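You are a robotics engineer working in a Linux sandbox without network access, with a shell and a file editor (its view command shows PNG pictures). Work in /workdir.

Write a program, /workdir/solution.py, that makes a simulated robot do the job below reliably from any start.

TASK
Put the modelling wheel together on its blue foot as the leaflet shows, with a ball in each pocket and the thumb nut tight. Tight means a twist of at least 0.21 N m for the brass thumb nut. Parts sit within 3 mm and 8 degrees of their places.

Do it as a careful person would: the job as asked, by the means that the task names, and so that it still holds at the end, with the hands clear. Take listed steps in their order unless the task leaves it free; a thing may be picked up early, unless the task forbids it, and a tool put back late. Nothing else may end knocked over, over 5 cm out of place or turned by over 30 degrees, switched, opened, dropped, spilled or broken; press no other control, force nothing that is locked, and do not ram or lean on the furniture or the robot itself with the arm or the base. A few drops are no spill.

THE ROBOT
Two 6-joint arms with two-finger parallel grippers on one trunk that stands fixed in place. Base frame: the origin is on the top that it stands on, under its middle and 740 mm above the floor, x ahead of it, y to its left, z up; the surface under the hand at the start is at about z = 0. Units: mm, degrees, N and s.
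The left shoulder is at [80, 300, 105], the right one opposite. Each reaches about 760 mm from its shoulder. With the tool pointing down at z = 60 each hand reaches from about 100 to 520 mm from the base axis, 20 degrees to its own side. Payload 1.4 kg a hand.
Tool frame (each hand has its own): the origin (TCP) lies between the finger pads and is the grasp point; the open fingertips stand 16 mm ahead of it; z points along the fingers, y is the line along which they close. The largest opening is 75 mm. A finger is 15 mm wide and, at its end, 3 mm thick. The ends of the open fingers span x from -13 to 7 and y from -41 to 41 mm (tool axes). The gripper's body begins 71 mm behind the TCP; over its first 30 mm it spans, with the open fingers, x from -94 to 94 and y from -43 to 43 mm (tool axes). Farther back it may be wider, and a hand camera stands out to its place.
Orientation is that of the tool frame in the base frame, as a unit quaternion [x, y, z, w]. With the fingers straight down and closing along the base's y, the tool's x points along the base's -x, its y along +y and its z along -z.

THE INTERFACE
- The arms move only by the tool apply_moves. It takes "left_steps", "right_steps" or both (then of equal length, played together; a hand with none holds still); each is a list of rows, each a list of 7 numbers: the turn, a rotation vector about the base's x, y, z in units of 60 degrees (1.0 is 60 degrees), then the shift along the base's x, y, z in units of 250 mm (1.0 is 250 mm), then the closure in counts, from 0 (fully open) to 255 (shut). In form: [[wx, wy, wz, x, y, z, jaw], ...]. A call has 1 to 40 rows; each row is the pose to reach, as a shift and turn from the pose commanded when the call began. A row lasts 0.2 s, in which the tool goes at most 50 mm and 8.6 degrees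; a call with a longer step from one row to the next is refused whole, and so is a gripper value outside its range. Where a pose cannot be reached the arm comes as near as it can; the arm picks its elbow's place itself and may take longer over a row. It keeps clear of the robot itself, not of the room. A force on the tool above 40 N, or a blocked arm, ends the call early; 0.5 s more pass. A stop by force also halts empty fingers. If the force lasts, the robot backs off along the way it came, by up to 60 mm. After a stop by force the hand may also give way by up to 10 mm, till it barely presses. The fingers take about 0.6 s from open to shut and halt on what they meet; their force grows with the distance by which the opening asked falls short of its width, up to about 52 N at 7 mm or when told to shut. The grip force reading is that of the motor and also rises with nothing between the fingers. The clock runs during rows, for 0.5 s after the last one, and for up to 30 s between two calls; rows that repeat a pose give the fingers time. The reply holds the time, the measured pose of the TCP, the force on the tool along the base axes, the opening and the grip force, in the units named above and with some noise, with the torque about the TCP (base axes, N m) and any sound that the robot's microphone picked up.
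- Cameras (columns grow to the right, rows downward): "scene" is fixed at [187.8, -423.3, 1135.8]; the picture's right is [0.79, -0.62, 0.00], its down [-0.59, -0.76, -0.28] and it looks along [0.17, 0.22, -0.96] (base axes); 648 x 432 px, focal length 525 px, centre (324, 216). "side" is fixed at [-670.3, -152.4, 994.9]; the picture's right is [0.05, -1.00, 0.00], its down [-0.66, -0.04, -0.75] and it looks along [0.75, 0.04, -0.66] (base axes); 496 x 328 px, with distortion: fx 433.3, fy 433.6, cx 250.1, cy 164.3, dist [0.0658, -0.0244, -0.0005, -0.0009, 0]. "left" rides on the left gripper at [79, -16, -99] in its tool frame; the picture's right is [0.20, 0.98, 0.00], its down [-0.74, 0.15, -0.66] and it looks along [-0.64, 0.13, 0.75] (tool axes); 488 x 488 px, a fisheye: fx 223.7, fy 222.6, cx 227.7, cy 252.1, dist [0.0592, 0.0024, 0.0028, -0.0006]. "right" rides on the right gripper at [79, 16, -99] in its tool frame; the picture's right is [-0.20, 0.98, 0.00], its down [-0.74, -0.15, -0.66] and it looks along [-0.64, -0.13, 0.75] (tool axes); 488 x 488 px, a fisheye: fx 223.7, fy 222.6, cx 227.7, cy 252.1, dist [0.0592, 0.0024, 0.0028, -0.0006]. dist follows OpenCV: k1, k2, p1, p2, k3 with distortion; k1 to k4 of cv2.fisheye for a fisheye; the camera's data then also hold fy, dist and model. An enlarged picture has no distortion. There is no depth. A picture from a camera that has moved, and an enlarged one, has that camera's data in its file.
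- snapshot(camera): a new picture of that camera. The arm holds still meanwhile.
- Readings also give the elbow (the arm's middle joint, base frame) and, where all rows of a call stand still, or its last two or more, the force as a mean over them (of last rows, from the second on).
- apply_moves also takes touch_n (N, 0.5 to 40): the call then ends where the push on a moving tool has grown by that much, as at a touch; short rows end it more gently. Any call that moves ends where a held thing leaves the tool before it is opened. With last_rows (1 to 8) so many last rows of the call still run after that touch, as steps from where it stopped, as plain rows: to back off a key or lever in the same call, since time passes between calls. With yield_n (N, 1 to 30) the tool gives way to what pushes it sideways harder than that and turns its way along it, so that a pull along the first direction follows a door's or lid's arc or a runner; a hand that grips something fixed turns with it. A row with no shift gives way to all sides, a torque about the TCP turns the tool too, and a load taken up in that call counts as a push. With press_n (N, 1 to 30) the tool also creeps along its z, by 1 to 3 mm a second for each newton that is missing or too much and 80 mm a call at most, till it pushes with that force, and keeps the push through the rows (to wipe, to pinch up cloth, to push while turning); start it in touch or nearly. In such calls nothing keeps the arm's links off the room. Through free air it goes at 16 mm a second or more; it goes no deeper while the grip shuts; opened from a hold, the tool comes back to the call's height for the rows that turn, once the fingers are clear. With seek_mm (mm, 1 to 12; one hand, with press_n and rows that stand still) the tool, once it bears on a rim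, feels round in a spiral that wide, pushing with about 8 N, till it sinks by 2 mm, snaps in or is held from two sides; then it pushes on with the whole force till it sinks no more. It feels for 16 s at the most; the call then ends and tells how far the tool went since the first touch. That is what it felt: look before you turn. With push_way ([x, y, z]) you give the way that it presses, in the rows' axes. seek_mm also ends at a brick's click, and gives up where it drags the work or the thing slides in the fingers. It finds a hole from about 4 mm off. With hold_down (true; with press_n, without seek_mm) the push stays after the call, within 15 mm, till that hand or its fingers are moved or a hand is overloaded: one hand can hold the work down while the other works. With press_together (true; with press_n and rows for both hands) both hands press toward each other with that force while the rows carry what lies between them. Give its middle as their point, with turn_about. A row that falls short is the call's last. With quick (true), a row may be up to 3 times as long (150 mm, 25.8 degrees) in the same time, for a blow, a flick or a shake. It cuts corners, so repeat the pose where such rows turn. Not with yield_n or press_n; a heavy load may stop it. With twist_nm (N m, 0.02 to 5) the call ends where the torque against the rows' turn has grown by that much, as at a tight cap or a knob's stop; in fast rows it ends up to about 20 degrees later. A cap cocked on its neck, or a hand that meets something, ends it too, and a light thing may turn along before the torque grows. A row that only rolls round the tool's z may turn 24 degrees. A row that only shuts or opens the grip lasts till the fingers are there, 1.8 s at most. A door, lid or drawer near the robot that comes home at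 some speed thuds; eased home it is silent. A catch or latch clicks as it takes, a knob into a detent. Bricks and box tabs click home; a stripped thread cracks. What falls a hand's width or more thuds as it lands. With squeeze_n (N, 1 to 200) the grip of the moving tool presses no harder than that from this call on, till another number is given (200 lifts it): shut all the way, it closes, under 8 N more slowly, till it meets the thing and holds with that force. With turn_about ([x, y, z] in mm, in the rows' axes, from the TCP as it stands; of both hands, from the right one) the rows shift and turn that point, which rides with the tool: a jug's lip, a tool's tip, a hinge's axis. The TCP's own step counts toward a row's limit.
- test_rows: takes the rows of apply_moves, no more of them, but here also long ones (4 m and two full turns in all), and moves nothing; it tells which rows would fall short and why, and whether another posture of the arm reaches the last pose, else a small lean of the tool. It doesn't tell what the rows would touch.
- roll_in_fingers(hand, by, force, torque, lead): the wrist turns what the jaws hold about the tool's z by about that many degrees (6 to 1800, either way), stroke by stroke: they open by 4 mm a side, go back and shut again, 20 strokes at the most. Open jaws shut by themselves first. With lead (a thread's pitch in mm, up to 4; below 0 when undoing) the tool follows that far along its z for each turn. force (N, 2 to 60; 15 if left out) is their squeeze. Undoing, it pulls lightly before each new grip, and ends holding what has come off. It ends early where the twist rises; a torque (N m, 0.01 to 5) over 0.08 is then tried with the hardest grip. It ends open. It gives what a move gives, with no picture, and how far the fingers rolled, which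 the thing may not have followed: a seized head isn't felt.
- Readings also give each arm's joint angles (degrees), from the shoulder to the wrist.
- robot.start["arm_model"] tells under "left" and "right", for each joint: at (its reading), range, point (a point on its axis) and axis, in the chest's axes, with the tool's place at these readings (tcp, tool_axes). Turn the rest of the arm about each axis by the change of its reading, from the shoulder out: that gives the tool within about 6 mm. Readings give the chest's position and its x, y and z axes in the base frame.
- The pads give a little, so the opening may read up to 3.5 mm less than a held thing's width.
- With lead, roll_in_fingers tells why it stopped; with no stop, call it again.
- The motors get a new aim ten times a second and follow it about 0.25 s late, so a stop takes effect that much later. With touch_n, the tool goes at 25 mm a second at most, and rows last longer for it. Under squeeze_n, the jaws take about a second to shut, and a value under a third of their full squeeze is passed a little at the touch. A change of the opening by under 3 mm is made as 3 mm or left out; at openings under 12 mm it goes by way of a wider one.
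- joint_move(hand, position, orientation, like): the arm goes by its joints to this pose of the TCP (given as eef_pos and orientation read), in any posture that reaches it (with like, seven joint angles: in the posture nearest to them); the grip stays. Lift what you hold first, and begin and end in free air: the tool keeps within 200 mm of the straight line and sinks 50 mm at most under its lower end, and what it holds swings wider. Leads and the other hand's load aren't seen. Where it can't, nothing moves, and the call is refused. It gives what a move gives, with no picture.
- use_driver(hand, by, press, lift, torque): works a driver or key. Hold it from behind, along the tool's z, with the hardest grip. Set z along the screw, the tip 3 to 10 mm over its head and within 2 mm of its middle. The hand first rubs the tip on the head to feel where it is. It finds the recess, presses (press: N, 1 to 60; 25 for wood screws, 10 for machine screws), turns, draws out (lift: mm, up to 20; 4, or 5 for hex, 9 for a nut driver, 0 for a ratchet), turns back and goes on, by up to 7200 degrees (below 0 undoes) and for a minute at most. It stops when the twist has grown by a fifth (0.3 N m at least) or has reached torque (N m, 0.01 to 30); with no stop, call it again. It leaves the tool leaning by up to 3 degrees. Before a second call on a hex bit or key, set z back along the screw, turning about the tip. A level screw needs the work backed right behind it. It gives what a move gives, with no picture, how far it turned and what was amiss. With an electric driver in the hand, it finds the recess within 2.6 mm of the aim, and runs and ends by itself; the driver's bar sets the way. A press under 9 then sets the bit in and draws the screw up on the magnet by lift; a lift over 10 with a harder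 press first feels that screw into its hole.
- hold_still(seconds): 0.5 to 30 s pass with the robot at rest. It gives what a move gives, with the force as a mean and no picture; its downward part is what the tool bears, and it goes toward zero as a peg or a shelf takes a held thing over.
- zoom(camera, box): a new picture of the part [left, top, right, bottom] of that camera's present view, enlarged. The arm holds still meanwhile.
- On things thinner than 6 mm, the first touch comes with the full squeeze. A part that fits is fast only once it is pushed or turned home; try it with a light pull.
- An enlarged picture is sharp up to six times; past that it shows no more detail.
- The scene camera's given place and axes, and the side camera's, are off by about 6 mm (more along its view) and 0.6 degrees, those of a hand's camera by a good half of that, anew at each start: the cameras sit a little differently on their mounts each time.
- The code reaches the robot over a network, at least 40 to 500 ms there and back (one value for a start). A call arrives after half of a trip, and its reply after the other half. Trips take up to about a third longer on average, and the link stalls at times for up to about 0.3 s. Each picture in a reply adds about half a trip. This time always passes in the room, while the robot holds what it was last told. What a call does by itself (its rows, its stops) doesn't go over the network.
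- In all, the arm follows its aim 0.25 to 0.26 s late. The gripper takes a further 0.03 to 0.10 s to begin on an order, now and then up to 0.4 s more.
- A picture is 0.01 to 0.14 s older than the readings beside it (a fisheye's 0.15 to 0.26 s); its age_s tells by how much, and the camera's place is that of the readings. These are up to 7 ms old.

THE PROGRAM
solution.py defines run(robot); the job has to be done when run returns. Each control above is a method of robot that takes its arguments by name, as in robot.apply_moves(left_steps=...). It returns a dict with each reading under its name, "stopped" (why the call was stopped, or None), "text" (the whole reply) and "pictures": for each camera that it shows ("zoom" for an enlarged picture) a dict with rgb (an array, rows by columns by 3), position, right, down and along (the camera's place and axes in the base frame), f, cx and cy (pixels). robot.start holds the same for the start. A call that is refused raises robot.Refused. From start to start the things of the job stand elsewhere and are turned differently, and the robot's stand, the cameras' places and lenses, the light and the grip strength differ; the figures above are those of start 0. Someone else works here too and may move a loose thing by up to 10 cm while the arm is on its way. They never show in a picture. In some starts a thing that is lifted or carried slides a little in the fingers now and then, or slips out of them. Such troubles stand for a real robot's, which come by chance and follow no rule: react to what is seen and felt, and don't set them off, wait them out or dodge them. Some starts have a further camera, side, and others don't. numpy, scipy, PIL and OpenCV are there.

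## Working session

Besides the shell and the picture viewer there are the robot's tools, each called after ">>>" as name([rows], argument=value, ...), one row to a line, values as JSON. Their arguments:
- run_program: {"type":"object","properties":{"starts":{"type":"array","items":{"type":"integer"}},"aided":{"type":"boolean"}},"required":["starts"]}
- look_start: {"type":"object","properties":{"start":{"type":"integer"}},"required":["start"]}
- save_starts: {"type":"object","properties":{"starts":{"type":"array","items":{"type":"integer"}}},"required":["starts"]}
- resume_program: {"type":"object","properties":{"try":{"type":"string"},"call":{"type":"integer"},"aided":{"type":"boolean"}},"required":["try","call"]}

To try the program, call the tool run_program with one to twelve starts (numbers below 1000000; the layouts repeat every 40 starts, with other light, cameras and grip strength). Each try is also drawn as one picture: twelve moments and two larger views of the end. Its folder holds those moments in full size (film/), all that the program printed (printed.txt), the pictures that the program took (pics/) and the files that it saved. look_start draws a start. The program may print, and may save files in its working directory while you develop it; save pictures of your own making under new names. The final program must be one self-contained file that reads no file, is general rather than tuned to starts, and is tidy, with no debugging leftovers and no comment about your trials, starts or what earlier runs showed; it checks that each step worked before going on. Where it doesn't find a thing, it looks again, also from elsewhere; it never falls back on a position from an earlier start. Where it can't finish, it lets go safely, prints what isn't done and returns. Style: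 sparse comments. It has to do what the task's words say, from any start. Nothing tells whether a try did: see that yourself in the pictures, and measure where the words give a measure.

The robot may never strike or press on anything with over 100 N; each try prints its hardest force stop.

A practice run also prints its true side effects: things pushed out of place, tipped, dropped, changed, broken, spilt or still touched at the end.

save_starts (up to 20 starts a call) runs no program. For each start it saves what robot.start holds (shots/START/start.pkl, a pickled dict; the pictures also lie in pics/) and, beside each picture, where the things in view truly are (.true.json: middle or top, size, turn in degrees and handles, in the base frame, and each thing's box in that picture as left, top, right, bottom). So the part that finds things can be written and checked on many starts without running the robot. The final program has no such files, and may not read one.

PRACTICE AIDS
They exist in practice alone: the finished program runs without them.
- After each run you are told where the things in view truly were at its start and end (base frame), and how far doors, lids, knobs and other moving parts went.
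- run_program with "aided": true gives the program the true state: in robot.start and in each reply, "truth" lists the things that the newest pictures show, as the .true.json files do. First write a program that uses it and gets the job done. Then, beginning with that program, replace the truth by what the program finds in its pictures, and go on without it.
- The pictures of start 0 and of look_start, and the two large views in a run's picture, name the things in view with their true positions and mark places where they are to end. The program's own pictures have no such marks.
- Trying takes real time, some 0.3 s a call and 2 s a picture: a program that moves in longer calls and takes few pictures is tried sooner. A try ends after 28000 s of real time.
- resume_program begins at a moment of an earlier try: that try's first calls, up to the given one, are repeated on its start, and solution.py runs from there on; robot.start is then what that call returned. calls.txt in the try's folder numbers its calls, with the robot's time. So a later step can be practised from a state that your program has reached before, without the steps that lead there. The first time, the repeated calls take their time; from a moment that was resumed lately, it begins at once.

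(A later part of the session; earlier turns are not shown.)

```bash
cd /workdir && cat src/g_job.py
```

```text
# ---------------------------------------------------------------- taking parts and putting them down

class Handler(Planner):
    def __init__(self, robot):
        super().__init__(robot)
        self.mishaps, self.lost_at = 0, BENCH

    def use(self, arm):
        self.park(self.other(arm))
        self.get_to_know(arm)

    def measure(self, arm, thing, span):
        seen = self.look(arm, thing, span)
        if seen is None:
            if thing is not self.wheel:
                self.world.things.remove(thing)
                self.mirages.append(thing)
                self.lost_at = thing.p
            raise Trouble(f"the {thing.kind} is not where it was")
        return seen

    def take(self, thing):
        for _ in range(4):
            plan, planned = self.plan(thing, min(self.mishaps / 2, 2)), thing.T
            if not plan:
                raise Trouble(f"there is no way to take the {thing.kind}")
            arm = plan.arm
            self.use(arm)
            hover = shifted(carried(plan.T, planned, thing.T), HOVER * UP)
            self.go(arm, within_limits(arm.joints(hover)), plan.opening)
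            seen = self.measure(arm, thing, 16)
            if norm(seen[:3, 3] - planned[:3, 3]) < 8 and angle(seen[:3, 2], planned[:3, 2]) < 8:
                break
        else:
            raise Trouble(f"the {thing.kind} does not stay in its place")
        rise = UP * (9 + max(hull[:, 2].max() for hull in thing.shape.hulls(planned)) - apply(plan.T, PAD)[2])
        arm.line(shifted(carried(plan.T, planned, seen), rise))
        seen = self.measure(arm, thing, 6)
        T = carried(plan.T, planned, seen)
        arm.settle(shifted(T, rise), 1.5, 2)
        if arm.line(T, 5, touch_n=10) and apart(arm.tool, T)[0] > 3:
            raise Trouble(f"the fingers met something over the {thing.kind}")
        arm.settle(T, 1.0)
        arm.shut()
        if abs(arm.opening + 1 - GRIPS[thing.kind][0]) > 4:
            arm.open(max(plan.opening, arm.opening + 8))
            raise Trouble(f"the {thing.kind} was missed")
        self.world.things.remove(thing)
        arm.held, arm.grip = thing, inv(T) @ seen
        on_spindle = norm((thing.p - self.wheel.p)[:2]) < 12
        arm.shift(UP * (ABOVE - thing.p[2] if on_spindle else 30), 8)
        return arm

    def check_grip(self, arm):
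        """Measure how the part lies in the fingers now."""
        thing, T = arm.held, arm.tool @ arm.grip
        if arm.opening < GRIPS[thing.kind][0] - 9:
            raise Trouble(f"the {thing.kind} slipped out")
        view = arm.view(np.vstack(thing.shape.hulls(T, 16)), self.covers(arm, thing))
        wobble = 0.01 if thing.shape.sphere else 4
        shifts = spread(10, thing.shape.grain)[:, [0, 2, 1]] @ arm.tool[:3, :3].T
        for tilts in ([0], range(-30, 31, 4)):
            guesses = [arm.tool @ pose(PAD, turn("y", a)) @ pose(-PAD) @ arm.grip for a in tilts]
            fits = search(view, thing.shape, guesses, shifts, [3, 3, 3, wobble, wobble, 5], 5, True)
            if fits and fits[0].quality > 0.6:
                arm.grip = inv(arm.tool) @ fits[0].T
            if thing.shape.sphere or fits and fits[0].quality > 0.75:
                break
        LOG_GRIP(view, arm, T, fits)

    def let_go(self, arm, rise):
        arm.open(GRIPS[arm.held.kind][0] + 9)
        arm.held, self.lost_at = None, arm.tool[:3, 3]
        arm.shift(rise * UP)

    def set_down(self, arm):
        thing = arm.held
        plan = self.onto_table(arm, thing.kind, arm.grip, thing.p)
        if not plan:
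            raise Trouble(f"there is no place to put the {thing.kind} down")
        self.go(arm, arm.joints(shifted(plan.T, 25 * UP)))
        if not arm.line(shifted(plan.T, 5 * UP), 5, touch_n=7):
            arm.line(shifted(plan.T, -0.5 * UP), 2, touch_n=5)
        self.let_go(arm, 40)
        self.world.things.append(Thing(thing.kind, pose(plan.style)))

    def fetch(self, kind):
        """Get a part into a hand that can put it on the wheel, by way of the table if need be."""
        arm = next((arm for arm in self.arms if arm.held), None)
        for _ in range(4):
            if arm is None:
                self.park(self.other(self.main))
                if not self.world.all(kind) and not self.find({kind: 1}, self.lost_at, 450):
                    raise Trouble(f"no {kind} was found")
                arm = self.take(min(self.world.all(kind), key=lambda thing: norm(thing.p - self.wheel.p)))
            self.check_grip(arm)
            if not self.needs_relay(arm, kind, arm.grip, arm.held.p)[0]:
                return arm
            self.set_down(arm)
            arm = None
        raise Trouble(f"no good grip on the {kind} was found")

    def withdraw(self, arm):
        """After a mishap: find out whether the hand still holds its part, and lift it clear."""
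        if arm.held:
            arm.shut()
            if arm.opening < GRIPS[arm.held.kind][0] - 9:
                arm.held, self.lost_at = None, arm.tool[:3, 3]
        lowest = apply(arm.tool, arm.hand_points(arm.opening, arm.load()))[:, 2].min()
        for rise in np.arange(ABOVE - lowest, 3, -10):
            if slack(arm.joints(shifted(arm.tool, rise * UP))).min() > 0:
                arm.shift(rise * UP, 8)
                return


# ---------------------------------------------------------------- the job

ORDER = ("cage", "ball", "plate", "collar", "nut", "top")
NUT_GRIP = inv(grasp("nut", 1.5, 0, 0))
THREAD_PITCH, THREAD_START = 1.25, 83.0


class Job(Handler):
    def __init__(self, robot):
        super().__init__(robot)
        self.fitted, self.tight = [], False

    def survey(self):
        starts = [arm.q for arm in self.arms]
        for arm in self.arms:
            self.go(arm, folded(arm, np.degrees(arm.q[0])))
        if not self.find({"leaflet": 1}, BENCH, 620):
            raise Trouble("the leaflet was not found")
        self.find_wall(starts)
        for arm in self.arms:
            self.park(arm)
        if not self.find({"board": 1, "foot": 1}, BENCH, 620):
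            raise Trouble("the foot or the board of parts was not found")
        self.find({"plate": 1, "top": 1, "cage": 1}, self.wheel.p, 700)
        self.lost_at = self.world.one("board").p
        self.find({"nut": 1, "collar": 1, "ball": 6}, self.lost_at, 440)

    def restack(self, kind=None, on=True):
        """Record that a part is, or is not, on the wheel."""
        self.fitted = [k for k in self.fitted if k != kind] + [kind] * bool(kind and on)
        self.wheel.shape, self.wheel.mark = stack(self.fitted, self.pockets[self.filled]), None
        self.wheel.T = pose(self.wheel.p)

    def lookout(self, arm, T, share):
        """The posture nearest a pose from which the hand's camera sees that share of the wheel."""
        for d in sorted(spread(190, 24), key=norm):
            q = within_limits(arm.joints(shifted(T, d + UP * min(norm(d), 8))))
            if self.sees(arm, self.wheel, q) > share and self.room(arm, [q], arm.opening, arm.load()).min() > 6:
                return q
        raise Trouble("the wheel cannot be seen")

    def stand_over_wheel(self):
        arm, heading, height = self.main, bearing(self.main.name, self.wheel.p), self.wheel.shape.height
        self.use(arm)
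        T = pose(self.wheel.p + turn("z", heading) @ [25, 0, height + 42], tool_axes(heading, (height - 75) / 3))
        self.go(arm, self.lookout(arm, T, 0.5), 75)

    def on_spindle(self, camera, kind):
        """The pose of a part on the spindle, at whatever height; None if it is not there."""
        part, travel = Thing(kind, pose(self.wheel.p + UP * SEAT[kind])), SPINDLE_TOP - SEAT[kind]
        hulls = part.shape.hulls(part.T, 14) + part.shape.hulls(shifted(part.T, travel * UP))
        view = camera.view(np.vstack(hulls), self.covers(camera))
        guesses = [part.T @ pose(R=turn("z", a)) for a in range(0, 60 if kind == "cage" else 1, 6)]
        shifts = np.vstack([spread(4, part.shape.grain) + UP * h for h in np.arange(0, travel + 2, 2)])
        fits = search(view, part.shape, guesses, shifts, [2, 2, 4, 2, 2, 8], 8, True)
        LOG_SPINDLE(view, part, fits)
        there = fits and belief(view, part, fits[0]) > 0.5 and norm((fits[0].p - part.p)[:2]) < 7
        return fits[0].T if there else None

    def look_at_pockets(self, camera):
        """Measure the pockets' places and see which are filled; gives the places as this picture has them."""
        cage = Thing("cage", pose(self.wheel.p + UP * SEAT["cage"], swing(POCKETS[0], self.pockets[0])))
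        view = camera.view(np.vstack(cage.shape.hulls(cage.T, 20)), self.covers(camera))
        sure, fit = examine(view, cage, [SEAT["cage"]], 12, may_lean=False)
        if sure < 0.45:
            raise Trouble("the cage is not where it was")
        T = self.note(camera, view, cage, fit, [SEAT["cage"]])
        states = read_pockets(view, T)
        self.filled = np.where(states < 0, self.filled, states > 0)
        self.pockets, self.wheel.T = (apply(T, POCKETS) - T[:3, 3]) * [1, 1, 0], pose(cage.p - UP * SEAT["cage"])
        self.restack()
        LOG('pockets', states)
        return apply(T, POCKETS)

    def drop_ball(self, arm):
        plan = self.onto_wheel(arm, "ball", arm.grip)
        self.go(arm, arm.joints(shifted(plan.T, 25 * UP)))
        pocket = self.look_at_pockets(arm)[plan.style]
        if self.filled[plan.style]:
            raise Trouble("the pocket is taken")
        self.check_grip(arm)
        T = shifted(plan.T, pocket + 14 * UP - apply(plan.T @ arm.grip, 10 * UP))
        arm.line(shifted(T, 5 * UP), 6)
        arm.settle(shifted(T, 5 * UP), 1.8, 2)
        arm.settle(T, 1.0, 1)
        self.let_go(arm, 34)
        self.filled[plan.style] = True
        self.look_at_pockets(arm)
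        if not self.filled[plan.style]:
            raise Trouble("the ball missed its pocket")

    def over_wheel(self, arm):
        """Bring the held part just above the spindle; gives the tool's pose for each height of the part."""
        kind = arm.held.kind
        plan = self.onto_wheel(arm, kind, arm.grip)
        spin = (plan.T @ arm.grip)[:3, :3]
        self.go(arm, self.lookout(arm, shifted(plan.T, UP * (ABOVE - SEAT[kind])), 0.15))
        wheel = self.measure(arm, self.wheel, 12)

        def at(z):
            return carried(pose(UP * z, spin), pose(), wheel) @ inv(arm.grip)

        self.check_grip(arm)
        arm.settle(at(ABOVE), 8, 1)
        arm.line(at(SPINDLE_TOP + 4), 4)
        if self.sees(arm, self.wheel) > 0.12:
            wheel = self.measure(arm, self.wheel, 6)
        self.check_grip(arm)
        arm.settle(at(SPINDLE_TOP + 2.5), 0.6)
        return at

    def wiggle(self, arm, width):
        """Circle with a light push, so that a bore that sits on an edge finds its way."""
        T, a, r = arm.tool, np.linspace(0, 7 * np.pi, 32), np.linspace(0.8, width, 32)
        path = np.column_stack([r * np.cos(a), r * np.sin(a), np.full(32, -1.0)])
        arm.follow([shifted(T, d) for d in path] + [T])

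    def slide_on(self, arm):
        kind, at = arm.held.kind, self.over_wheel(arm)
        end = THREAD_START if kind == "nut" else SEAT[kind]
        for z in [z for z in (82, 61) if z > end + 5] + [end + 1.5]:
            for width in (0, 2.5, 3.5, 4.5, 0):
                arm.line(at(z), 4, touch_n=7)
                LOG('lower', z, arm.tool[:3, 3] - at(z)[:3, 3])
                if arm.tool[2, 3] < at(z)[2, 3] + 1.8:
                    break
                if width:
                    self.wiggle(arm, width)
            else:
                raise Trouble(f"the {kind} does not slide onto the spindle")
        arm.line(at(end - 1), 2, touch_n=7)
        self.restack(kind)
        self.let_go(arm, 25 if kind == "nut" else 48)

    def turning_range(self, centre):
        """The widest run of spins, clockwise, through which the hand can turn the nut."""
        spins = np.arange(360, -361, -8)
        qs = [self.main.joints(pose(centre, turn("z", a)) @ inv(NUT_GRIP)) for a in spins]
        free = (self.room(self.main, qs, 42, steep=4).min(1) > 3) & [slack(q).min() > 3 for q in qs]
        spins = max(np.split(spins, np.flatnonzero(~free)), key=len)[1:]
        if len(spins) < 8:
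            raise Trouble("there is no room to turn the nut")
        return spins

    def pull_tight(self, arm, centre):
        """Turn on in small steps with the hardest grip; tells whether the twist rose well over the one asked."""
        arm.shut()
        twists = []
        while len(twists) < (20 if max(twists, default=0) > 0.12 else 7):
            arm.follow([pose(centre, turn("z", -3)) @ pose(-centre) @ arm.tool], rest=2)
            twists.append((arm.read("wrist_torque") + np.cross(arm.tool[:3, 3] - centre, arm.read("force")) / 1000)[2])
            LOG('twist', twists[-1])
            if twists[-1] > 0.45 or sum(twist > 0.28 for twist in twists) >= 4:
                return True
        return False

    def tighten(self):
        arm, centre = self.main, self.wheel.p + UP * THREAD_START
        spins, heights, snug = self.turning_range(self.wheel.p + UP * SEAT["nut"]), [], False

        def at(spin, sink=0.0):
            return pose(centre - UP * sink, turn("z", spin)) @ inv(NUT_GRIP)

        self.use(arm)
        self.go(arm, arm.joints(at(spins[0], -24)), 42)
        while len(heights) < 8 or heights[-8] - heights[-1] > 0.8:
            nut = self.on_spindle(arm, "nut")
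            if nut is None:
                raise Trouble("the nut is not on the spindle")
            centre = nut[:3, 3]
            heights.append(centre[2] - self.wheel.p[2])
            arm.settle(at(spins[0]), 1.0)
            if (snug or len(heights) > 2 and heights[-3] - heights[-1] < 0.4) and heights[-1] < SEAT["nut"] + 2:
                self.tight, snug = self.pull_tight(arm, centre), False
            else:
                arm.shut(35)
                push = 1.0 if heights[-1] > THREAD_START - 1.5 else 0.0
                snug = arm.follow([at(a, push + (spins[0] - a) / 360 * THREAD_PITCH) for a in spins[1:]], twist_nm=0.15)
            arm.open(42)
            if self.tight:
                arm.shift(30 * UP)
                return
            here = np.argmin([apart(arm.tool, at(a))[1] for a in spins])
            arm.follow([at(a) for a in spins[here:0:-2]] + [at(spins[0])], quick=True)
        raise Trouble("the nut does not screw down")

    def verify(self, kind):
        self.stand_over_wheel()
        if kind == "ball":
            self.look_at_pockets(self.main)
            if not self.filled.all():
                raise Trouble("a pocket is empty")
            return
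        T = self.on_spindle(self.main, kind)
        if T is None or abs(T[2, 3] - self.wheel.p[2] - SEAT[kind]) > 2.5 or tilt_of(T) > 5:
            if T is not None and kind != "nut":
                self.restack(kind, False)
                self.world.things.append(Thing(kind, T))
                self.take(self.world.things[-1])
            raise Trouble(f"the {kind} does not sit in its place")
        if kind == "cage":
            self.look_at_pockets(self.main)

    def take_stock(self, kind):
        """After a mishap: clear the view and see where everything is now."""
        scene = self.cameras[0]
        for arm in self.arms:
            self.withdraw(arm)
            self.park(arm)
        if kind in self.fitted and self.on_spindle(scene, kind) is None:
            self.restack(kind, False)
        for thing in [thing for thing in self.world.things if thing.kind != "leaflet"]:
            self.review(thing)
        held = any(arm.held for arm in self.arms)
        if kind == "ball":
            self.look_at_pockets(scene)
        elif not held and self.on_spindle(scene, kind) is not None:
            self.world.things = [thing for thing in self.world.things if thing.kind != kind]
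            self.restack(kind)
        self.sweep(scene, {kind: self.lacking(kind) - held}, self.lost_at, 300)

    def lacking(self, kind):
        return 6 - self.filled.sum() if kind == "ball" else int(kind not in self.fitted)

    def add(self, kind):
        """Put the parts of one kind in their places, going on after each mishap from what is found."""
        for self.mishaps in range(20 if kind == "ball" else 10):
            try:
                if self.mishaps:
                    self.take_stock(kind)
                while self.lacking(kind):
                    (self.drop_ball if kind == "ball" else self.slide_on)(self.fetch(kind))
                if kind == "nut" and not self.tight:
                    self.tighten()
                return self.verify(kind)
            except Trouble as trouble:
                last = trouble
        raise last

    def clear_hands(self):
        for arm in self.arms:
            for step in (self.withdraw, self.set_down, self.park):
                try:
                    if arm.held or step != self.set_down:
                        step(arm)
                except Trouble as trouble:
                    print(f"While clearing the {arm.name} hand: {trouble}")


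def run(robot):
    job, todo = Job(robot), list(ORDER)
    try:
        job.survey()
        while todo:
            job.add(todo[0])
            todo.pop(0)
        print("The wheel is assembled and the nut is tight.")
    except Trouble as trouble:
        print(f"Not done: {', '.join(todo)} ({trouble}).")
    job.clear_hands()
```

```bash
cd /workdir && cat exp/debug.py exp/full.py dev.py exp/p1.py edit.py mont.py truth.py; ls runs; ls runs/014_start0 | head -30
```

```text
# ---- dev instrumentation
import pickle, time, traceback
np.set_printoptions(precision=1, suppress=True, linewidth=220)
_log = open('log.txt', 'w'); _n = [0, 0, 0]; _t0 = time.time()
def LOG(*a):
    print(f'[{_n[0]}]', *[round(float(x), 2) if isinstance(x, (float, np.floating)) else x for x in a], file=_log, flush=True)
def _wrap(cls, name):
    def deco(f):
        old = getattr(cls, name); setattr(cls, name, lambda *a, **k: f(old, *a, **k))
    return deco
def SHOW(view, shape, T, tag):
    im = (255 * (view.rgb / 255.) ** .7 * (.75 + .25 * view.free[..., None])).astype(np.uint8)
    for u in model_edges(view, shape, T)[1]: cv2.circle(im, tuple(int(round(a)) for a in np.clip(u, -999, 9999)), 1, (255, 0, 255), -1)
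    cv2.putText(im, f'{_n[0]} {tag}', (4, 40), 0, .7, (0, 255, 0), 2); _n[1] += 1
    cv2.imwrite(f'v{_n[0]:04d}_{_n[1]:03d}_{tag.split()[0]}.jpg', im[..., ::-1])
@_wrap(Link, 'call')
def _(old, self, name, **k):
    _n[0] += 1; r = old(self, name, **k)
    _n[2] += name == 'zoom'
    if name != 'zoom':
        h = k.get('hand') or ('left' if 'left_steps' in k else 'right'); rows = np.array(k.get(h + '_steps', [[0] * 7]))
        extra = [l for l in r['text'].split('\n') if not l.startswith(('clock', 'left_', 'right_', 'chest', 'right joints', 'left joints'))]
        LOG('   .', h[0], len(rows), rows[-1, 3:6] * 250, int(rows[-1, 6]), {a: b for a, b in k.items() if 'steps' not in a} or '', 'p', np.array(r[h + '_eef_pos']), 'F', np.array(r[h + '_force']), 'tz', r[h + '_wrist_torque'][2], 'w', r[h + '_opening'], 'g', r[h + '_gripper_force'], 't', r['clock'], extra or '')
    return r
@_wrap(Rig, 'note')
def _(old, self, cam, view, thing, fit, floors):
    SHOW(view, thing.shape, fit.T, f'{thing.kind} {cam.name} {fit.quality:.2f}'); before = thing.p
    T = old(self, cam, view, thing, fit, floors)
    LOG('note', cam.name, thing.kind, 'q', fit.quality, 'seen', fit.seen, 'shift', fit.p - before, 'tilt', tilt_of(fit.T), 'mark', thing.p, 'local', T[:3, 3] - thing.p, tilt_of(T))
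    return T
@_wrap(Rig, 'get_to_know')
def _(old, self, arm):
    new = arm not in self.known_arms; old(self, arm)
    if new: LOG('calib', arm.name, arm.x[:3], np.degrees(arm.x[3:18]), arm.x[18:21], np.degrees(arm.x[21:]), 'mount', arm.mount[:3, 3] - camera_mount(arm.name)[:3, 3])
@_wrap(Planner, 'plan')
def _(old, self, thing, *a):
    t = time.process_time(); c = old(self, thing, *a)
    LOG('PLAN', thing.kind, thing.p, *((c.arm.name, c.cost, c.style, c.opening, np.degrees(c.arm.joints(c.T))) if c else ['none']), 'cpu', time.process_time() - t)
    return c
def LOG_GRIP(view, arm, T, fits):
    if not fits: return LOG('grip', 'NO FIT')
    fit = fits[0]; g = inv(arm.tool) @ T; n = inv(arm.tool) @ fit.T
    SHOW(view, arm.held.shape, fit.T, f'held {arm.held.kind} {fit.quality:.2f}')
    LOG('grip', arm.held.kind, 'q', fit.quality, 'seen', fit.seen, 'd', n[:3, 3] - g[:3, 3], np.degrees(rotvec(n[:3, :3] @ g[:3, :3].T)))
def LOG_SPINDLE(view, part, fits):
    REC(view, 'spindle', kind=part.kind, T=part.T)
    if not fits: return LOG('spindle', part.kind, 'NO FIT')
    fit = fits[0]; SHOW(view, part.shape, fit.T, f'spindle {part.kind} {fit.quality:.2f}')
    LOG('spindle', view.cam, part.kind, 'q', fit.quality, 'b', belief(view, part, fit), 'seen', fit.seen, 'off', fit.p - part.p, 'tilt', tilt_of(fit.T))
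@_wrap(Job, 'add')
def _(old, self, kind):
    SAVE(self, kind, kind=kind); old(self, kind)
@_wrap(Trouble, '__init__')
def _(old, self, *a):
    LOG('TROUBLE', *a); _troubles.append(f'{_n[0]}:{str(a[0]).split("): ")[-1][:34]}'); old(self, *a)
_troubles = []
import io, zlib, base64
class _P(pickle.Pickler):
    def persistent_id(self, o):
        if isinstance(o, type) and globals().get(o.__name__) is o and o.__module__ == Job.__module__: return 'c' + o.__name__
        if o is self.robot: return 'r'
        if isinstance(o, np.ndarray) and o.dtype == np.uint8 and o.ndim == 3: return 'z' + repr(o.shape)
        for k, v in SHAPES.items():
            if v is o: return 's' + k
class _U(pickle.Unpickler):
    def persistent_load(self, s):
        return globals()[s[1:]] if s[0] == 'c' else self.robot if s == 'r' else SHAPES[s[1:]] if s[0] == 's' else np.zeros(eval(s[1:]), np.uint8)
def SAVE(job, tag='', **extra):
    b = io.BytesIO(); p = _P(b); p.robot = job.link.robot; job.extra = extra; p.dump(job)
    open(f'ck_{_n[0]}.pkl', 'wb').write(zlib.compress(b.getvalue())); LOG('CHECKPOINT', tag)
def LOAD(robot, data):
    u = _U(io.BytesIO(zlib.decompress(base64.b64decode(data)))); u.robot = robot; job = u.load()
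    job.link.last.update({k: v for k, v in robot.start.items() if k != 'pictures'}); _n[0] = CK_CALL
    return job
_views = open('views.pkl', 'wb')
@_wrap(Camera, 'view')
def _(old, self, *a, **k):
    v = old(self, *a, **k); v.index = _n[2] - 1; v.call = _n[0]; v.cam = self.name
    return v
def REC(view, what, **k):
    pickle.dump(dict(k, what=what, index=view.index, call=view.call, cam=view.cam, f=view.f, centre=view.centre, C=view.C, covers=[np.float32(c) for c in view.covers]), _views); _views.flush()
_examine = examine
def examine(view, thing, floors, span, *a, **k):
    r = _examine(view, thing, floors, span, *a, **k)
    if sys._getframe(1).f_code.co_name != 'detect':
        REC(view, 'examine', kind=thing.kind, T=thing.T, floors=floors, span=span, sure=r[0])
        if r[0] < (0.7 if k.get('may_lean', True) else 0.55):
            LOG('WEAK', thing.kind, r[0], r[1] and r[1].quality, r[1] and r[1].seen); SHOW(view, thing.shape, r[1].T if r[1] else thing.T, f'weak {thing.kind} {r[0]:.2f}')
    return r
import sys
_true = {}
@_wrap(Link, 'call')
def _(old, self, name, **k):
    r = old(self, name, **k)
    for t in r.get('truth', ()) if name == 'zoom' else ():
        n = t['name'].split()[-1]; c = np.array(t['centre']); seen = _true.setdefault(n, [])
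        if seen and (min(norm(c - p) for p in seen) if n == 'ball' else norm(c - seen[-1])) > 2.5 and (n != 'ball' or len(seen) >= 6) and t['foot_top_z'][0] < 21:
            LOG('TRUE', n, c, 'tilt', t['tilt'])
        if n != 'ball' or not seen or min(norm(c - p) for p in seen) > 2.5: seen.append(c)
    return r
_run = run
def run(robot):
    try:
        if CK:
            job = LOAD(robot, CK)
            for kind in ORDER[ORDER.index(job.extra['kind']):]: job.add(kind)
            job.clear_hands(); print('done')
        else: _run(robot)
    except Exception:
        LOG(traceback.format_exc()); print(traceback.format_exc()[-300:])
    print('; '.join(_troubles)[:400], 'real', int(time.time() - _t0), 'cpu', int(time.process_time()))
import sys,glob,pickle,time
sys.path.insert(0,'/workdir')
for _f in sorted(glob.glob('/workdir/src/*.py')): exec(compile(open(_f).read(),_f,'exec'))
from mont import mont
from plot import plot
from scipy.optimize import least_squares
np.set_printoptions(precision=2,suppress=True,linewidth=200)
def mkview(e):
    p=e['pic']; cov=[apply(inv(camera_mount(e['cam'])),h) for h in hand_hulls(e['read'][e['cam']+'_opening'])] if e['cam'] in HANDS else ()
    return View(p['rgb'],p['f'],(p['cx'],p['cy']),camera_pose(p),cov)
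def draw(v,S,T,im=None,g=.7,col=(255,0,255)):
    if im is None: im=(255*(v.rgb/255.)**g*(.75+.25*v.free[...,None])).astype(np.uint8)
    for u in model_edges(v,S,T)[1]: cv2.circle(im,tuple(int(round(a)) for a in np.clip(u,-999,9999)),1,col,-1)
    return im
def truepose(t):
    n=t['name'].split()[-1]; c=np.array(t['centre'],float)
    if n=='ball': return pose(c-[0,0,10])
    return pose(c-[0,0,t['size'][2]/2],turn('z',t['yaw']))
def views(run):
    pics=sorted(glob.glob(f'/workdir/runs/{run}/pics/*_zoom.png'),key=lambda f:int(f.split('/')[-1].split('_')[0])); out=[]
    with open(f'/workdir/runs/{run}/views.pkl','rb') as f:
        while True:
            try: e=pickle.load(f)
            except EOFError: return out
            if e['index']<len(pics): e['file']=pics[e['index']]; e['run']=run; out.append(e)
def getview(e): return View(cv2.imread(e['file'])[...,::-1].copy(),e['f'],e['centre'],e['C'],e['covers'])
def quaternion(T):
    w = rotvec(T)
    return [float(v) for v in np.append(unit(w) * np.sin(norm(w) / 2), np.cos(norm(w) / 2))]
exec(open('/workdir/dev.py').read())
from truth import truth
KIND={'brass ball cage':'cage','steel ball':'ball','aluminium turning plate':'plate','steel collar':'collar','round plywood top':'top','brass thumb nut':'nut','iron wheel foot':'foot','bearing board':'board','leaflet':'leaflet'}
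class Stub:
    class Refused(Exception): pass
    def __init__(s,n): s.start=pickle.load(open(f'/workdir/shots/{n}/start.pkl','rb'))
def setq(job,arm,q):
    T=fk(arm.name,q); job.link.last[arm.name+'_eef_pos']=T[:3,3].tolist(); job.link.last[arm.name+'_orientation']=quaternion(T)
def mkjob(n):
    job=Job(Stub(n))
    for t in truth(n):
        k=KIND.get(t['name'])
        if k: job.world.things.append(Thing(k,pose([*t['centre'][:2],t['centre'][2]-10 if k=='ball' else max(t['foot_top_z'][0],0)],turn('z',0 if k=='ball' else t['yaw']))))
    job.find_wall([a.q for a in job.arms])
    job.go=lambda arm,q:(job.route(arm,q),setq(job,arm,q))
    for a in job.arms:
        job.go(a,folded(a,0)); job.park(a)
    return job
if __name__=='__main__':
  for n in map(int,sys.argv[1:]):
    try: job=mkjob(n)
    except Exception as e: print(n,'skip',repr(e)); continue
    out=[]; t0=time.time()
    if not job.wheel: print(n,'no foot'); continue
    for k in ['cage']+['ball']*6+['plate','collar','nut','top']:
        th=min(job.world.all(k),key=lambda t:norm(t.p-job.wheel.p),default=None)
        if not th: out.append(k+'?')
        else:
            c=job.plan(th)
            job.world.things.remove(th)
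            if c:
                d=job.onto_wheel(c.arm,k,inv(c.T)@th.T)
                out.append(f'{k[:2]}:{c.arm.name[0]}{c.style[1]}/{c.cost:.1f}/{d.cost:.1f}')
            else: out.append(f'{k}:NONE{th.p.round()}'); d=None
        if k=='ball': job.filled[d.style if th and d else job.filled.index(False)]=True
        else: job.fitted.append(k)
        job.restack()
    print(n,' '.join(out),f'{time.time()-t0:.0f}s',flush=True)
def sub(path, old, new):
    s=open(path).read(); assert s.count(old)==1, (path, old, s.count(old)); open(path,'w').write(s.replace(old,new))
import sys
from PIL import Image, ImageDraw
def mont(files, out, cols=2, scale=1.0, label=True):
    ims=[Image.open(f).convert('RGB') if isinstance(f,str) else Image.fromarray(f) for f in files]
    w=max(i.width for i in ims); h=max(i.height for i in ims)
    w=int(w*scale); h=int(h*scale)
    rows=(len(ims)+cols-1)//cols
    M=Image.new('RGB',(w*cols,h*rows))
    for k,i in enumerate(ims):
        j=i.resize((int(i.width*scale),int(i.height*scale)),Image.LANCZOS)
        if label and isinstance(files[k],str): ImageDraw.Draw(j).text((3,3),'/'.join(files[k].split('/')[-3:]),fill=(255,255,0))
        M.paste(j,((k%cols)*w,(k//cols)*h))
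    M.save(out)
if __name__=='__main__':
    mont(sys.argv[4:],sys.argv[1],int(sys.argv[2]),float(sys.argv[3]))
import json,glob,sys
def truth(s):
    T={}
    for f in glob.glob(f'shots/{s}/pics/*.true.json'):
        for t in json.load(open(f))['things']:
            T[(t['name'],tuple(t['centre']))]=t
    return list(T.values())
if __name__=='__main__':
  sh={'brass ball cage':'cage','steel ball':'b','aluminium turning plate':'plate','steel collar':'collar','round plywood top':'top','brass thumb nut':'nut','iron wheel foot':'foot','bearing board':'board','leaflet':'leaf'}
  for s in map(int,sys.argv[1:]):
    T=truth(s); T.sort(key=lambda t:t['name'])
    print(s,' | '.join(f"{sh.get(t['name'],t['name'])} {','.join(str(int(v)) for v in t['centre'])}"+(f" t{t['tilt']}" if t['tilt'] and t['name']!='steel ball' else '') for t in T))
    print('    ',{sh.get(t['name'],t['name']):'x'.join(str(int(v)) for v in t['size'][1:]) for t in T})
002_start0
003_start0
004_start6
004_start7
004_start9
005_start7
006_start0
006_start1
006_start11
006_start12
006_start13
006_start15
006_start17
006_start18
006_start3
006_start5
006_start9
007_start4
007_start6
007_start9
008_start9
009_start9
010_start1
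010_start8
010_start9
011_start8
012_start8
013_start8
014_start0
014_start1
014_start5
014_start8
014_start9
calls.txt
ck_17.pkl
ck_213.pkl
ck_241.pkl
ck_286.pkl
ck_376.pkl
ck_59.pkl
film
film.png
log.txt
pics
printed.txt
solution.py
v0003_001_leaflet.jpg
v0006_002_board.jpg
v0006_003_foot.jpg
v0007_004_cage.jpg
v0007_005_plate.jpg
v0007_006_top.jpg
v0017_007_ball.jpg
v0017_008_ball.jpg
v0017_009_ball.jpg
v0017_010_ball.jpg
v0017_011_nut.jpg
v0017_012_ball.jpg
v0017_013_ball.jpg
v0017_014_collar.jpg
v0021_015_foot.jpg
v0023_016_foot.jpg
v0025_017_foot.jpg
```

```bash
cd /workdir && for s in 0 5; do echo == $s; grep -E "twist |spindle|TROUBLE" runs/014_start$s/log.txt | cut -c1-150; done
```

```text
== 0
[58] spindle right cage q 0.88 b 0.88 seen 1.0 off [0.4 0.2 0.9] tilt 0.34
[156] TROUBLE a pocket is empty
[177] TROUBLE the pocket is taken
[190] TROUBLE the pocket is taken
[241] spindle right plate q 0.87 b 0.87 seen 1.0 off [ 0.6 -0.7 -0.5] tilt 0.31
[286] spindle right collar q 0.9 b 0.95 seen 1.0 off [-1.5  0.5 -0.1] tilt 0.07
[311] spindle right nut q 0.89 b 0.95 seen 1.0 off [-0.6  1.3  7.2] tilt 0.23
[318] spindle right nut q 0.94 b 0.96 seen 1.0 off [-0.5  1.1  6.1] tilt 0.25
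[324] spindle right nut q 0.91 b 0.85 seen 1.0 off [-0.7  1.9  5.1] tilt 0.29
[331] spindle right nut q 0.91 b 0.66 seen 1.0 off [-0.3  0.4  4.9] tilt 0.76
[337] spindle right nut q 0.93 b 0.79 seen 1.0 off [-0.5  0.8  3.6] tilt 0.6
[343] spindle right nut q 0.95 b 0.79 seen 1.0 off [-0.8  1.3  3. ] tilt 0.22
[349] spindle right nut q 0.96 b 0.68 seen 1.0 off [-0.3  1.3  2.2] tilt 0.29
[355] spindle right nut q 0.9 b 0.71 seen 1.0 off [-0.5  0.5  1.1] tilt 0.44
[361] spindle right nut q 0.93 b 0.8 seen 1.0 off [-0.6  1.3  0.4] tilt 0.6
[367] spindle right nut q 0.91 b 0.68 seen 1.0 off [-0.4  1.   0.5] tilt 0.24
[369] twist 0.18
[370] twist 0.36
[371] twist 0.48
[376] spindle right nut q 0.89 b 0.94 seen 1.0 off [-0.1 -0.6 -0.2] tilt 0.52
[406] spindle right top q 0.88 b 0.88 seen 0.92 off [0.7 1.3 0.1] tilt 0.19
== 5
[58] spindle right cage q 0.88 b 0.88 seen 1.0 off [ 0.1 -0.4  0.4] tilt 0.38
[188] TROUBLE a pocket is empty
[221] TROUBLE the plate is not where it was
[229] spindle scene plate q 0.39 b 0.0 seen 1.0 off [-0.3  2.2 22.9] tilt 1.65
[259] spindle right plate q 0.88 b 0.88 seen 1.0 off [ 1.   1.  -0.3] tilt 0.4
[286] spindle right collar q 0.93 b 0.97 seen 1.0 off [-1.  -0.3 -0.4] tilt 0.55
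[310] spindle right nut q 0.89 b 0.95 seen 1.0 off [-2.   1.3  6.8] tilt 0.25
[317] spindle right nut q 0.95 b 0.97 seen 1.0 off [-1.6  1.4  6.5] tilt 0.42
[324] spindle right nut q 0.91 b 0.95 seen 1.0 off [-1.6  0.7  5.9] tilt 0.76
[330] spindle right nut q 0.93 b 0.96 seen 1.0 off [-1.6  1.2  4.4] tilt 0.47
[335] spindle right nut q 0.91 b 0.95 seen 1.0 off [-2.   0.4  3.6] tilt 0.4
[341] spindle right nut q 0.86 b 0.93 seen 1.0 off [-1.1  0.   3.8] tilt 0.55
[348] spindle right nut q 0.94 b 0.97 seen 1.0 off [-1.8  1.1  2.4] tilt 0.4
[355] spindle right nut q 0.88 b 0.94 seen 1.0 off [-1.9  0.5  1.3] tilt 0.4
[361] spindle right nut q 0.93 b 0.96 seen 1.0 off [-1.7  1.3  0.4] tilt 0.22
[369] spindle right nut q 0.95 b 0.97 seen 1.0 off [-2.   0.3 -0.1] tilt 0.39
[375] spindle right nut q 0.97 b 0.99 seen 1.0 off [-1.6  1.4 -0.6] tilt 0.17
[380] twist 0.09
[381] twist 0.1
[382] twist 0.12
[383] twist 0.12
[384] twist 0.15
[385] twist 0.17
[386] twist 0.18
[387] twist 0.2
[388] twist 0.24
[389] twist 0.34
[390] twist 0.34
[391] twist 0.24
[392] twist 0.2
[393] twist 0.19
[394] twist 0.12
[395] twist -0.04
[396] twist 0.18
[397] twist 0.3
[398] twist 0.37
[403] spindle right nut q 0.89 b 0.95 seen 1.0 off [-1.   0.1 -0.2] tilt 0.59
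[431] spindle right top q 0.88 b 0.88 seen 1.0 off [ 1.1 -0.1 -0.4] tilt 0.28
```

```bash
cd /workdir && awk -F'[][]' '$2>=68 && $2<=108' runs/014_start8/log.txt | cut -c1-210
```

```text
[68]    . r 4 [ -2.2   4.7 -31.2] 133  p [ 280.9 -116.2   40.1] F [-0.3  0.2 -0.2] tz -0.01 w 36.0 g 0.1 t 107.9 
[69] note right ball q 0.83 seen 1.0 shift [-1.1  3.5 -1.4] tilt 0.0 mark [ 291.4 -104.2    0.2] local [-0.3  1.9 -1.1] 0.0
[70]    . r 2 [ 0.8  0.1 -2.8] 133  p [ 281.3 -116.3   36.5] F [-0.4 -0.4  0.1] tz 0.03 w 36.0 g 0.1 t 109.4 
[71]    . r 5 [  0.2   0.2 -18.2] 133 {'touch_n': 10} p [ 282.  -115.5   18.2] F [-0.4 -0.3  0.1] tz -0.03 w 36.0 g 0.1 t 111.0 
[72]    . r 3 [0. 0. 0.] 255 {'squeeze_n': 200} p [ 281.5 -115.5   17.2] F [ 0.4 -1.2  0.5] tz 0.01 w 17.8 g 59.3 t 112.4 
[73]    . r 5 [ 0.2  0.  30.1] 255  p [ 282.2 -114.8   46.2] F [-0.3 -0.5 -0.7] tz 0.0 w 17.8 g 59.5 t 114.1 
[74] grip ball q 0.96 seen 0.48 d [ 0.9  0.  -2.8] [0. 0. 0.]
[75]    . r 5 [  8.8 -17.4  -4.8] 255  p [ 290.7 -133.9   42.2] F [ 0.8 -0.9 -0.7] tz -0.03 w 17.8 g 59.2 t 119.0 
[76]    . r 6 [  0.2   1.7 -20.8] 255 {'touch_n': 7} p [ 291.4 -132.1   21.7] F [0.6 0.5 0.2] tz 0.01 w 17.8 g 59.1 t 120.8 
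[77]    . r 4 [-0.5 -0.1 -5.8] 255 {'touch_n': 5} p [ 291.  -131.6   16.9] F [-1.   1.2  0.1] tz 0.04 w 17.8 g 59.2 t 122.2 
[78]    . r 2 [0. 0. 0.] 156  p [ 291.1 -132.1   16.4] F [ 0.7 -0.1  0.2] tz 0.02 w 29.0 g 0.0 t 123.8 
[79]    . r 5 [ 0.3  0.  40.1] 156  p [ 292.5 -132.    54.3] F [-0.1  0.4 -0.2] tz 0.03 w 29.0 g 0.1 t 125.4 
[79] PLAN ball [ 300. -120.    0.] right 0.06 (0, 8) 36 [ 34.1  13.1  24.1 -41.3  -0.9   8.9] cpu 1.72
[80]    . r 7 [-1.5 -0.5 14.9] 156  p [ 290.4 -131.5   70. ] F [-0.1  0.1 -0.8] tz 0.02 w 29.0 g 0.0 t 129.3 
[81]    . r 2 [0. 0. 0.] 133  p [ 290.  -131.2   70.8] F [ 1.   0.9 -1.1] tz 0.01 w 36.0 g 0.1 t 130.5 
[82] TRUE ball [ 291. -124.   10.] tilt 0
[82] note right ball q 0.73 seen 1.0 shift [0.8 0.5 0.3] tilt 0.0 mark [ 300.9 -119.5    0.1] local [-0.1 -0.   0.2] 0.0
[83]    . r 4 [  1.7  -0.8 -32.4] 133  p [ 291.2 -132.2   37.5] F [0.8 0.3 0. ] tz 0.02 w 36.0 g 0.0 t 132.4 
[84] note right ball q 0.92 seen 1.0 shift [ 1.1 -0.2 -1.3] tilt 0.0 mark [ 301.2 -119.7   -0.3] local [ 0.8 -0.  -1. ] 0.0
[85]    . r 2 [ 1.7  0.1 -0.7] 133  p [ 291.5 -132.4   37.5] F [-0.6  0.5 -0.3] tz 0.0 w 36.0 g 0.1 t 133.6 
[86]    . r 5 [  1.2   0.3 -19.7] 133 {'touch_n': 10} p [ 293.5 -131.2   18.4] F [0.1 0.1 0.3] tz 0.01 w 36.0 g 0.1 t 135.3 
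[87]    . r 2 [-0.8 -0.9 -0.6] 133  p [ 293.  -132.3   16.9] F [1.2 1.  0.8] tz -0.01 w 36.0 g 0.0 t 136.3 
[88]    . r 3 [0. 0. 0.] 255 {'squeeze_n': 200} p [ 292.9 -132.3   16.7] F [0.4 1.2 0.2] tz -0.03 w 17.8 g 59.4 t 137.8 
[89]    . r 5 [ 0.2  0.  30.1] 255  p [ 293.8 -133.1   46. ] F [-0.7  1.4 -1.7] tz -0.02 w 17.8 g 59.0 t 139.4 
[90] grip ball q 0.91 seen 0.48 d [ 0.4 -0.3 -2.4] [-0. -0. -0.]
[91]    . r 7 [-3.3  0.7 -4.3] 255  p [ 290.6 -132.4   43.8] F [ 0.6  0.4 -0.1] tz -0.04 w 17.8 g 59.4 t 144.6 
[92]    . r 6 [ -0.3  -0.  -22.1] 255 {'touch_n': 7} p [ 289.7 -133.3   21.6] F [ 0.6 -0.1 -0.1] tz -0.01 w 17.8 g 59.1 t 146.5 
[93]    . r 4 [ 0.6  0.9 -5.4] 255 {'touch_n': 5} p [ 290.8 -132.2   16.6] F [0.7 0.  3.6] tz 0.01 w 17.8 g 59.3 t 147.9 
[94]    . r 2 [0. 0. 0.] 156  p [ 290.6 -131.9   16.1] F [ 0.2 -0.2  0.6] tz 0.03 w 29.0 g 0.1 t 149.1 
[95]    . r 5 [ 0.3  0.  40.1] 156  p [ 291.5 -131.2   54.7] F [ 0.3  0.3 -1.4] tz 0.01 w 29.0 g 0.0 t 150.7 
[95] PLAN ball [ 300. -120.    0.] right 0.06 (0, 8) 36 [ 34.1  13.1  24.1 -41.3  -0.9   8.9] cpu 1.61
[96]    . r 7 [-0.5 -1.3 14.5] 156  p [ 290.6 -131.9   69.7] F [ 0.3  0.7 -0.4] tz -0.01 w 29.0 g 0.0 t 154.5 
[97]    . r 2 [0. 0. 0.] 133  p [ 290.1 -131.8   70.6] F [-0.5  0.   0.6] tz 0.01 w 36.0 g 0.0 t 155.7 
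[98] note right ball q 0.79 seen 1.0 shift [ 0.8 -0.5  0.2] tilt 0.0 mark [ 300.9 -120.5    0.1] local [-0.1 -0.   0.1] 0.0
[99]    . r 4 [  1.5  -1.2 -32.3] 133  p [ 290.5 -133.9   39. ] F [ 0.6 -0.1  0. ] tz -0.01 w 36.0 g 0.1 t 157.6 
[100] note right ball q 0.96 seen 1.0 shift [ 0.8 -0.3 -1.1] tilt 0.0 mark [ 301.1 -120.7   -0.2] local [ 1.  -0.  -1.1] 0.0
[101]    . r 2 [ 2.4  0.7 -2.2] 133  p [ 292.9 -132.8   36. ] F [-1.8 -0.6 -1. ] tz -0.01 w 36.0 g 0.1 t 158.8 
[102]    . r 5 [ -0.2  -0.4 -18.2] 133 {'touch_n': 10} p [ 293.  -133.1   18. ] F [0.1 0.3 0.7] tz -0.02 w 36.0 g 0.0 t 160.5 
[103]    . r 3 [0. 0. 0.] 255 {'squeeze_n': 200} p [ 293.9 -132.7   17.5] F [-1.3  0.   0.1] tz 0.01 w 17.8 g 59.5 t 161.9 
[104]    . r 5 [ 0.2  0.  30.1] 255  p [ 293.5 -133.2   46.4] F [ 0.1 -0.2 -0.9] tz -0.02 w 17.8 g 58.8 t 163.5 
[105] grip ball q 0.91 seen 0.48 d [ 0.6 -0.4 -1.1] [-0. -0. -0.]
[106]    . r 9 [-19.1 -87.2  23.6] 255  p [ 276.3 -220.8   71.8] F [-0.4  1.9 -1.6] tz -0.01 w 17.8 g 59.0 t 169.6 
[107] note right cage q 0.84 seen 0.94 shift [-0.7 -0.5  0.4] tilt 0.05 mark [ 240.2 -224.6   22. ] local [0.  0.  0.2] 0.0
[107] pockets [1 0 0 0 0 1]
[107] TROUBLE the pocket is taken
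[108]    . r 3 [0. 0. 0.] 255 {'squeeze_n': 200} p [ 276.3 -220.9   71.8] F [ 1.1  1.3 -0.7] tz 0.01 w 17.8 g 59.3 t 171.1 
```

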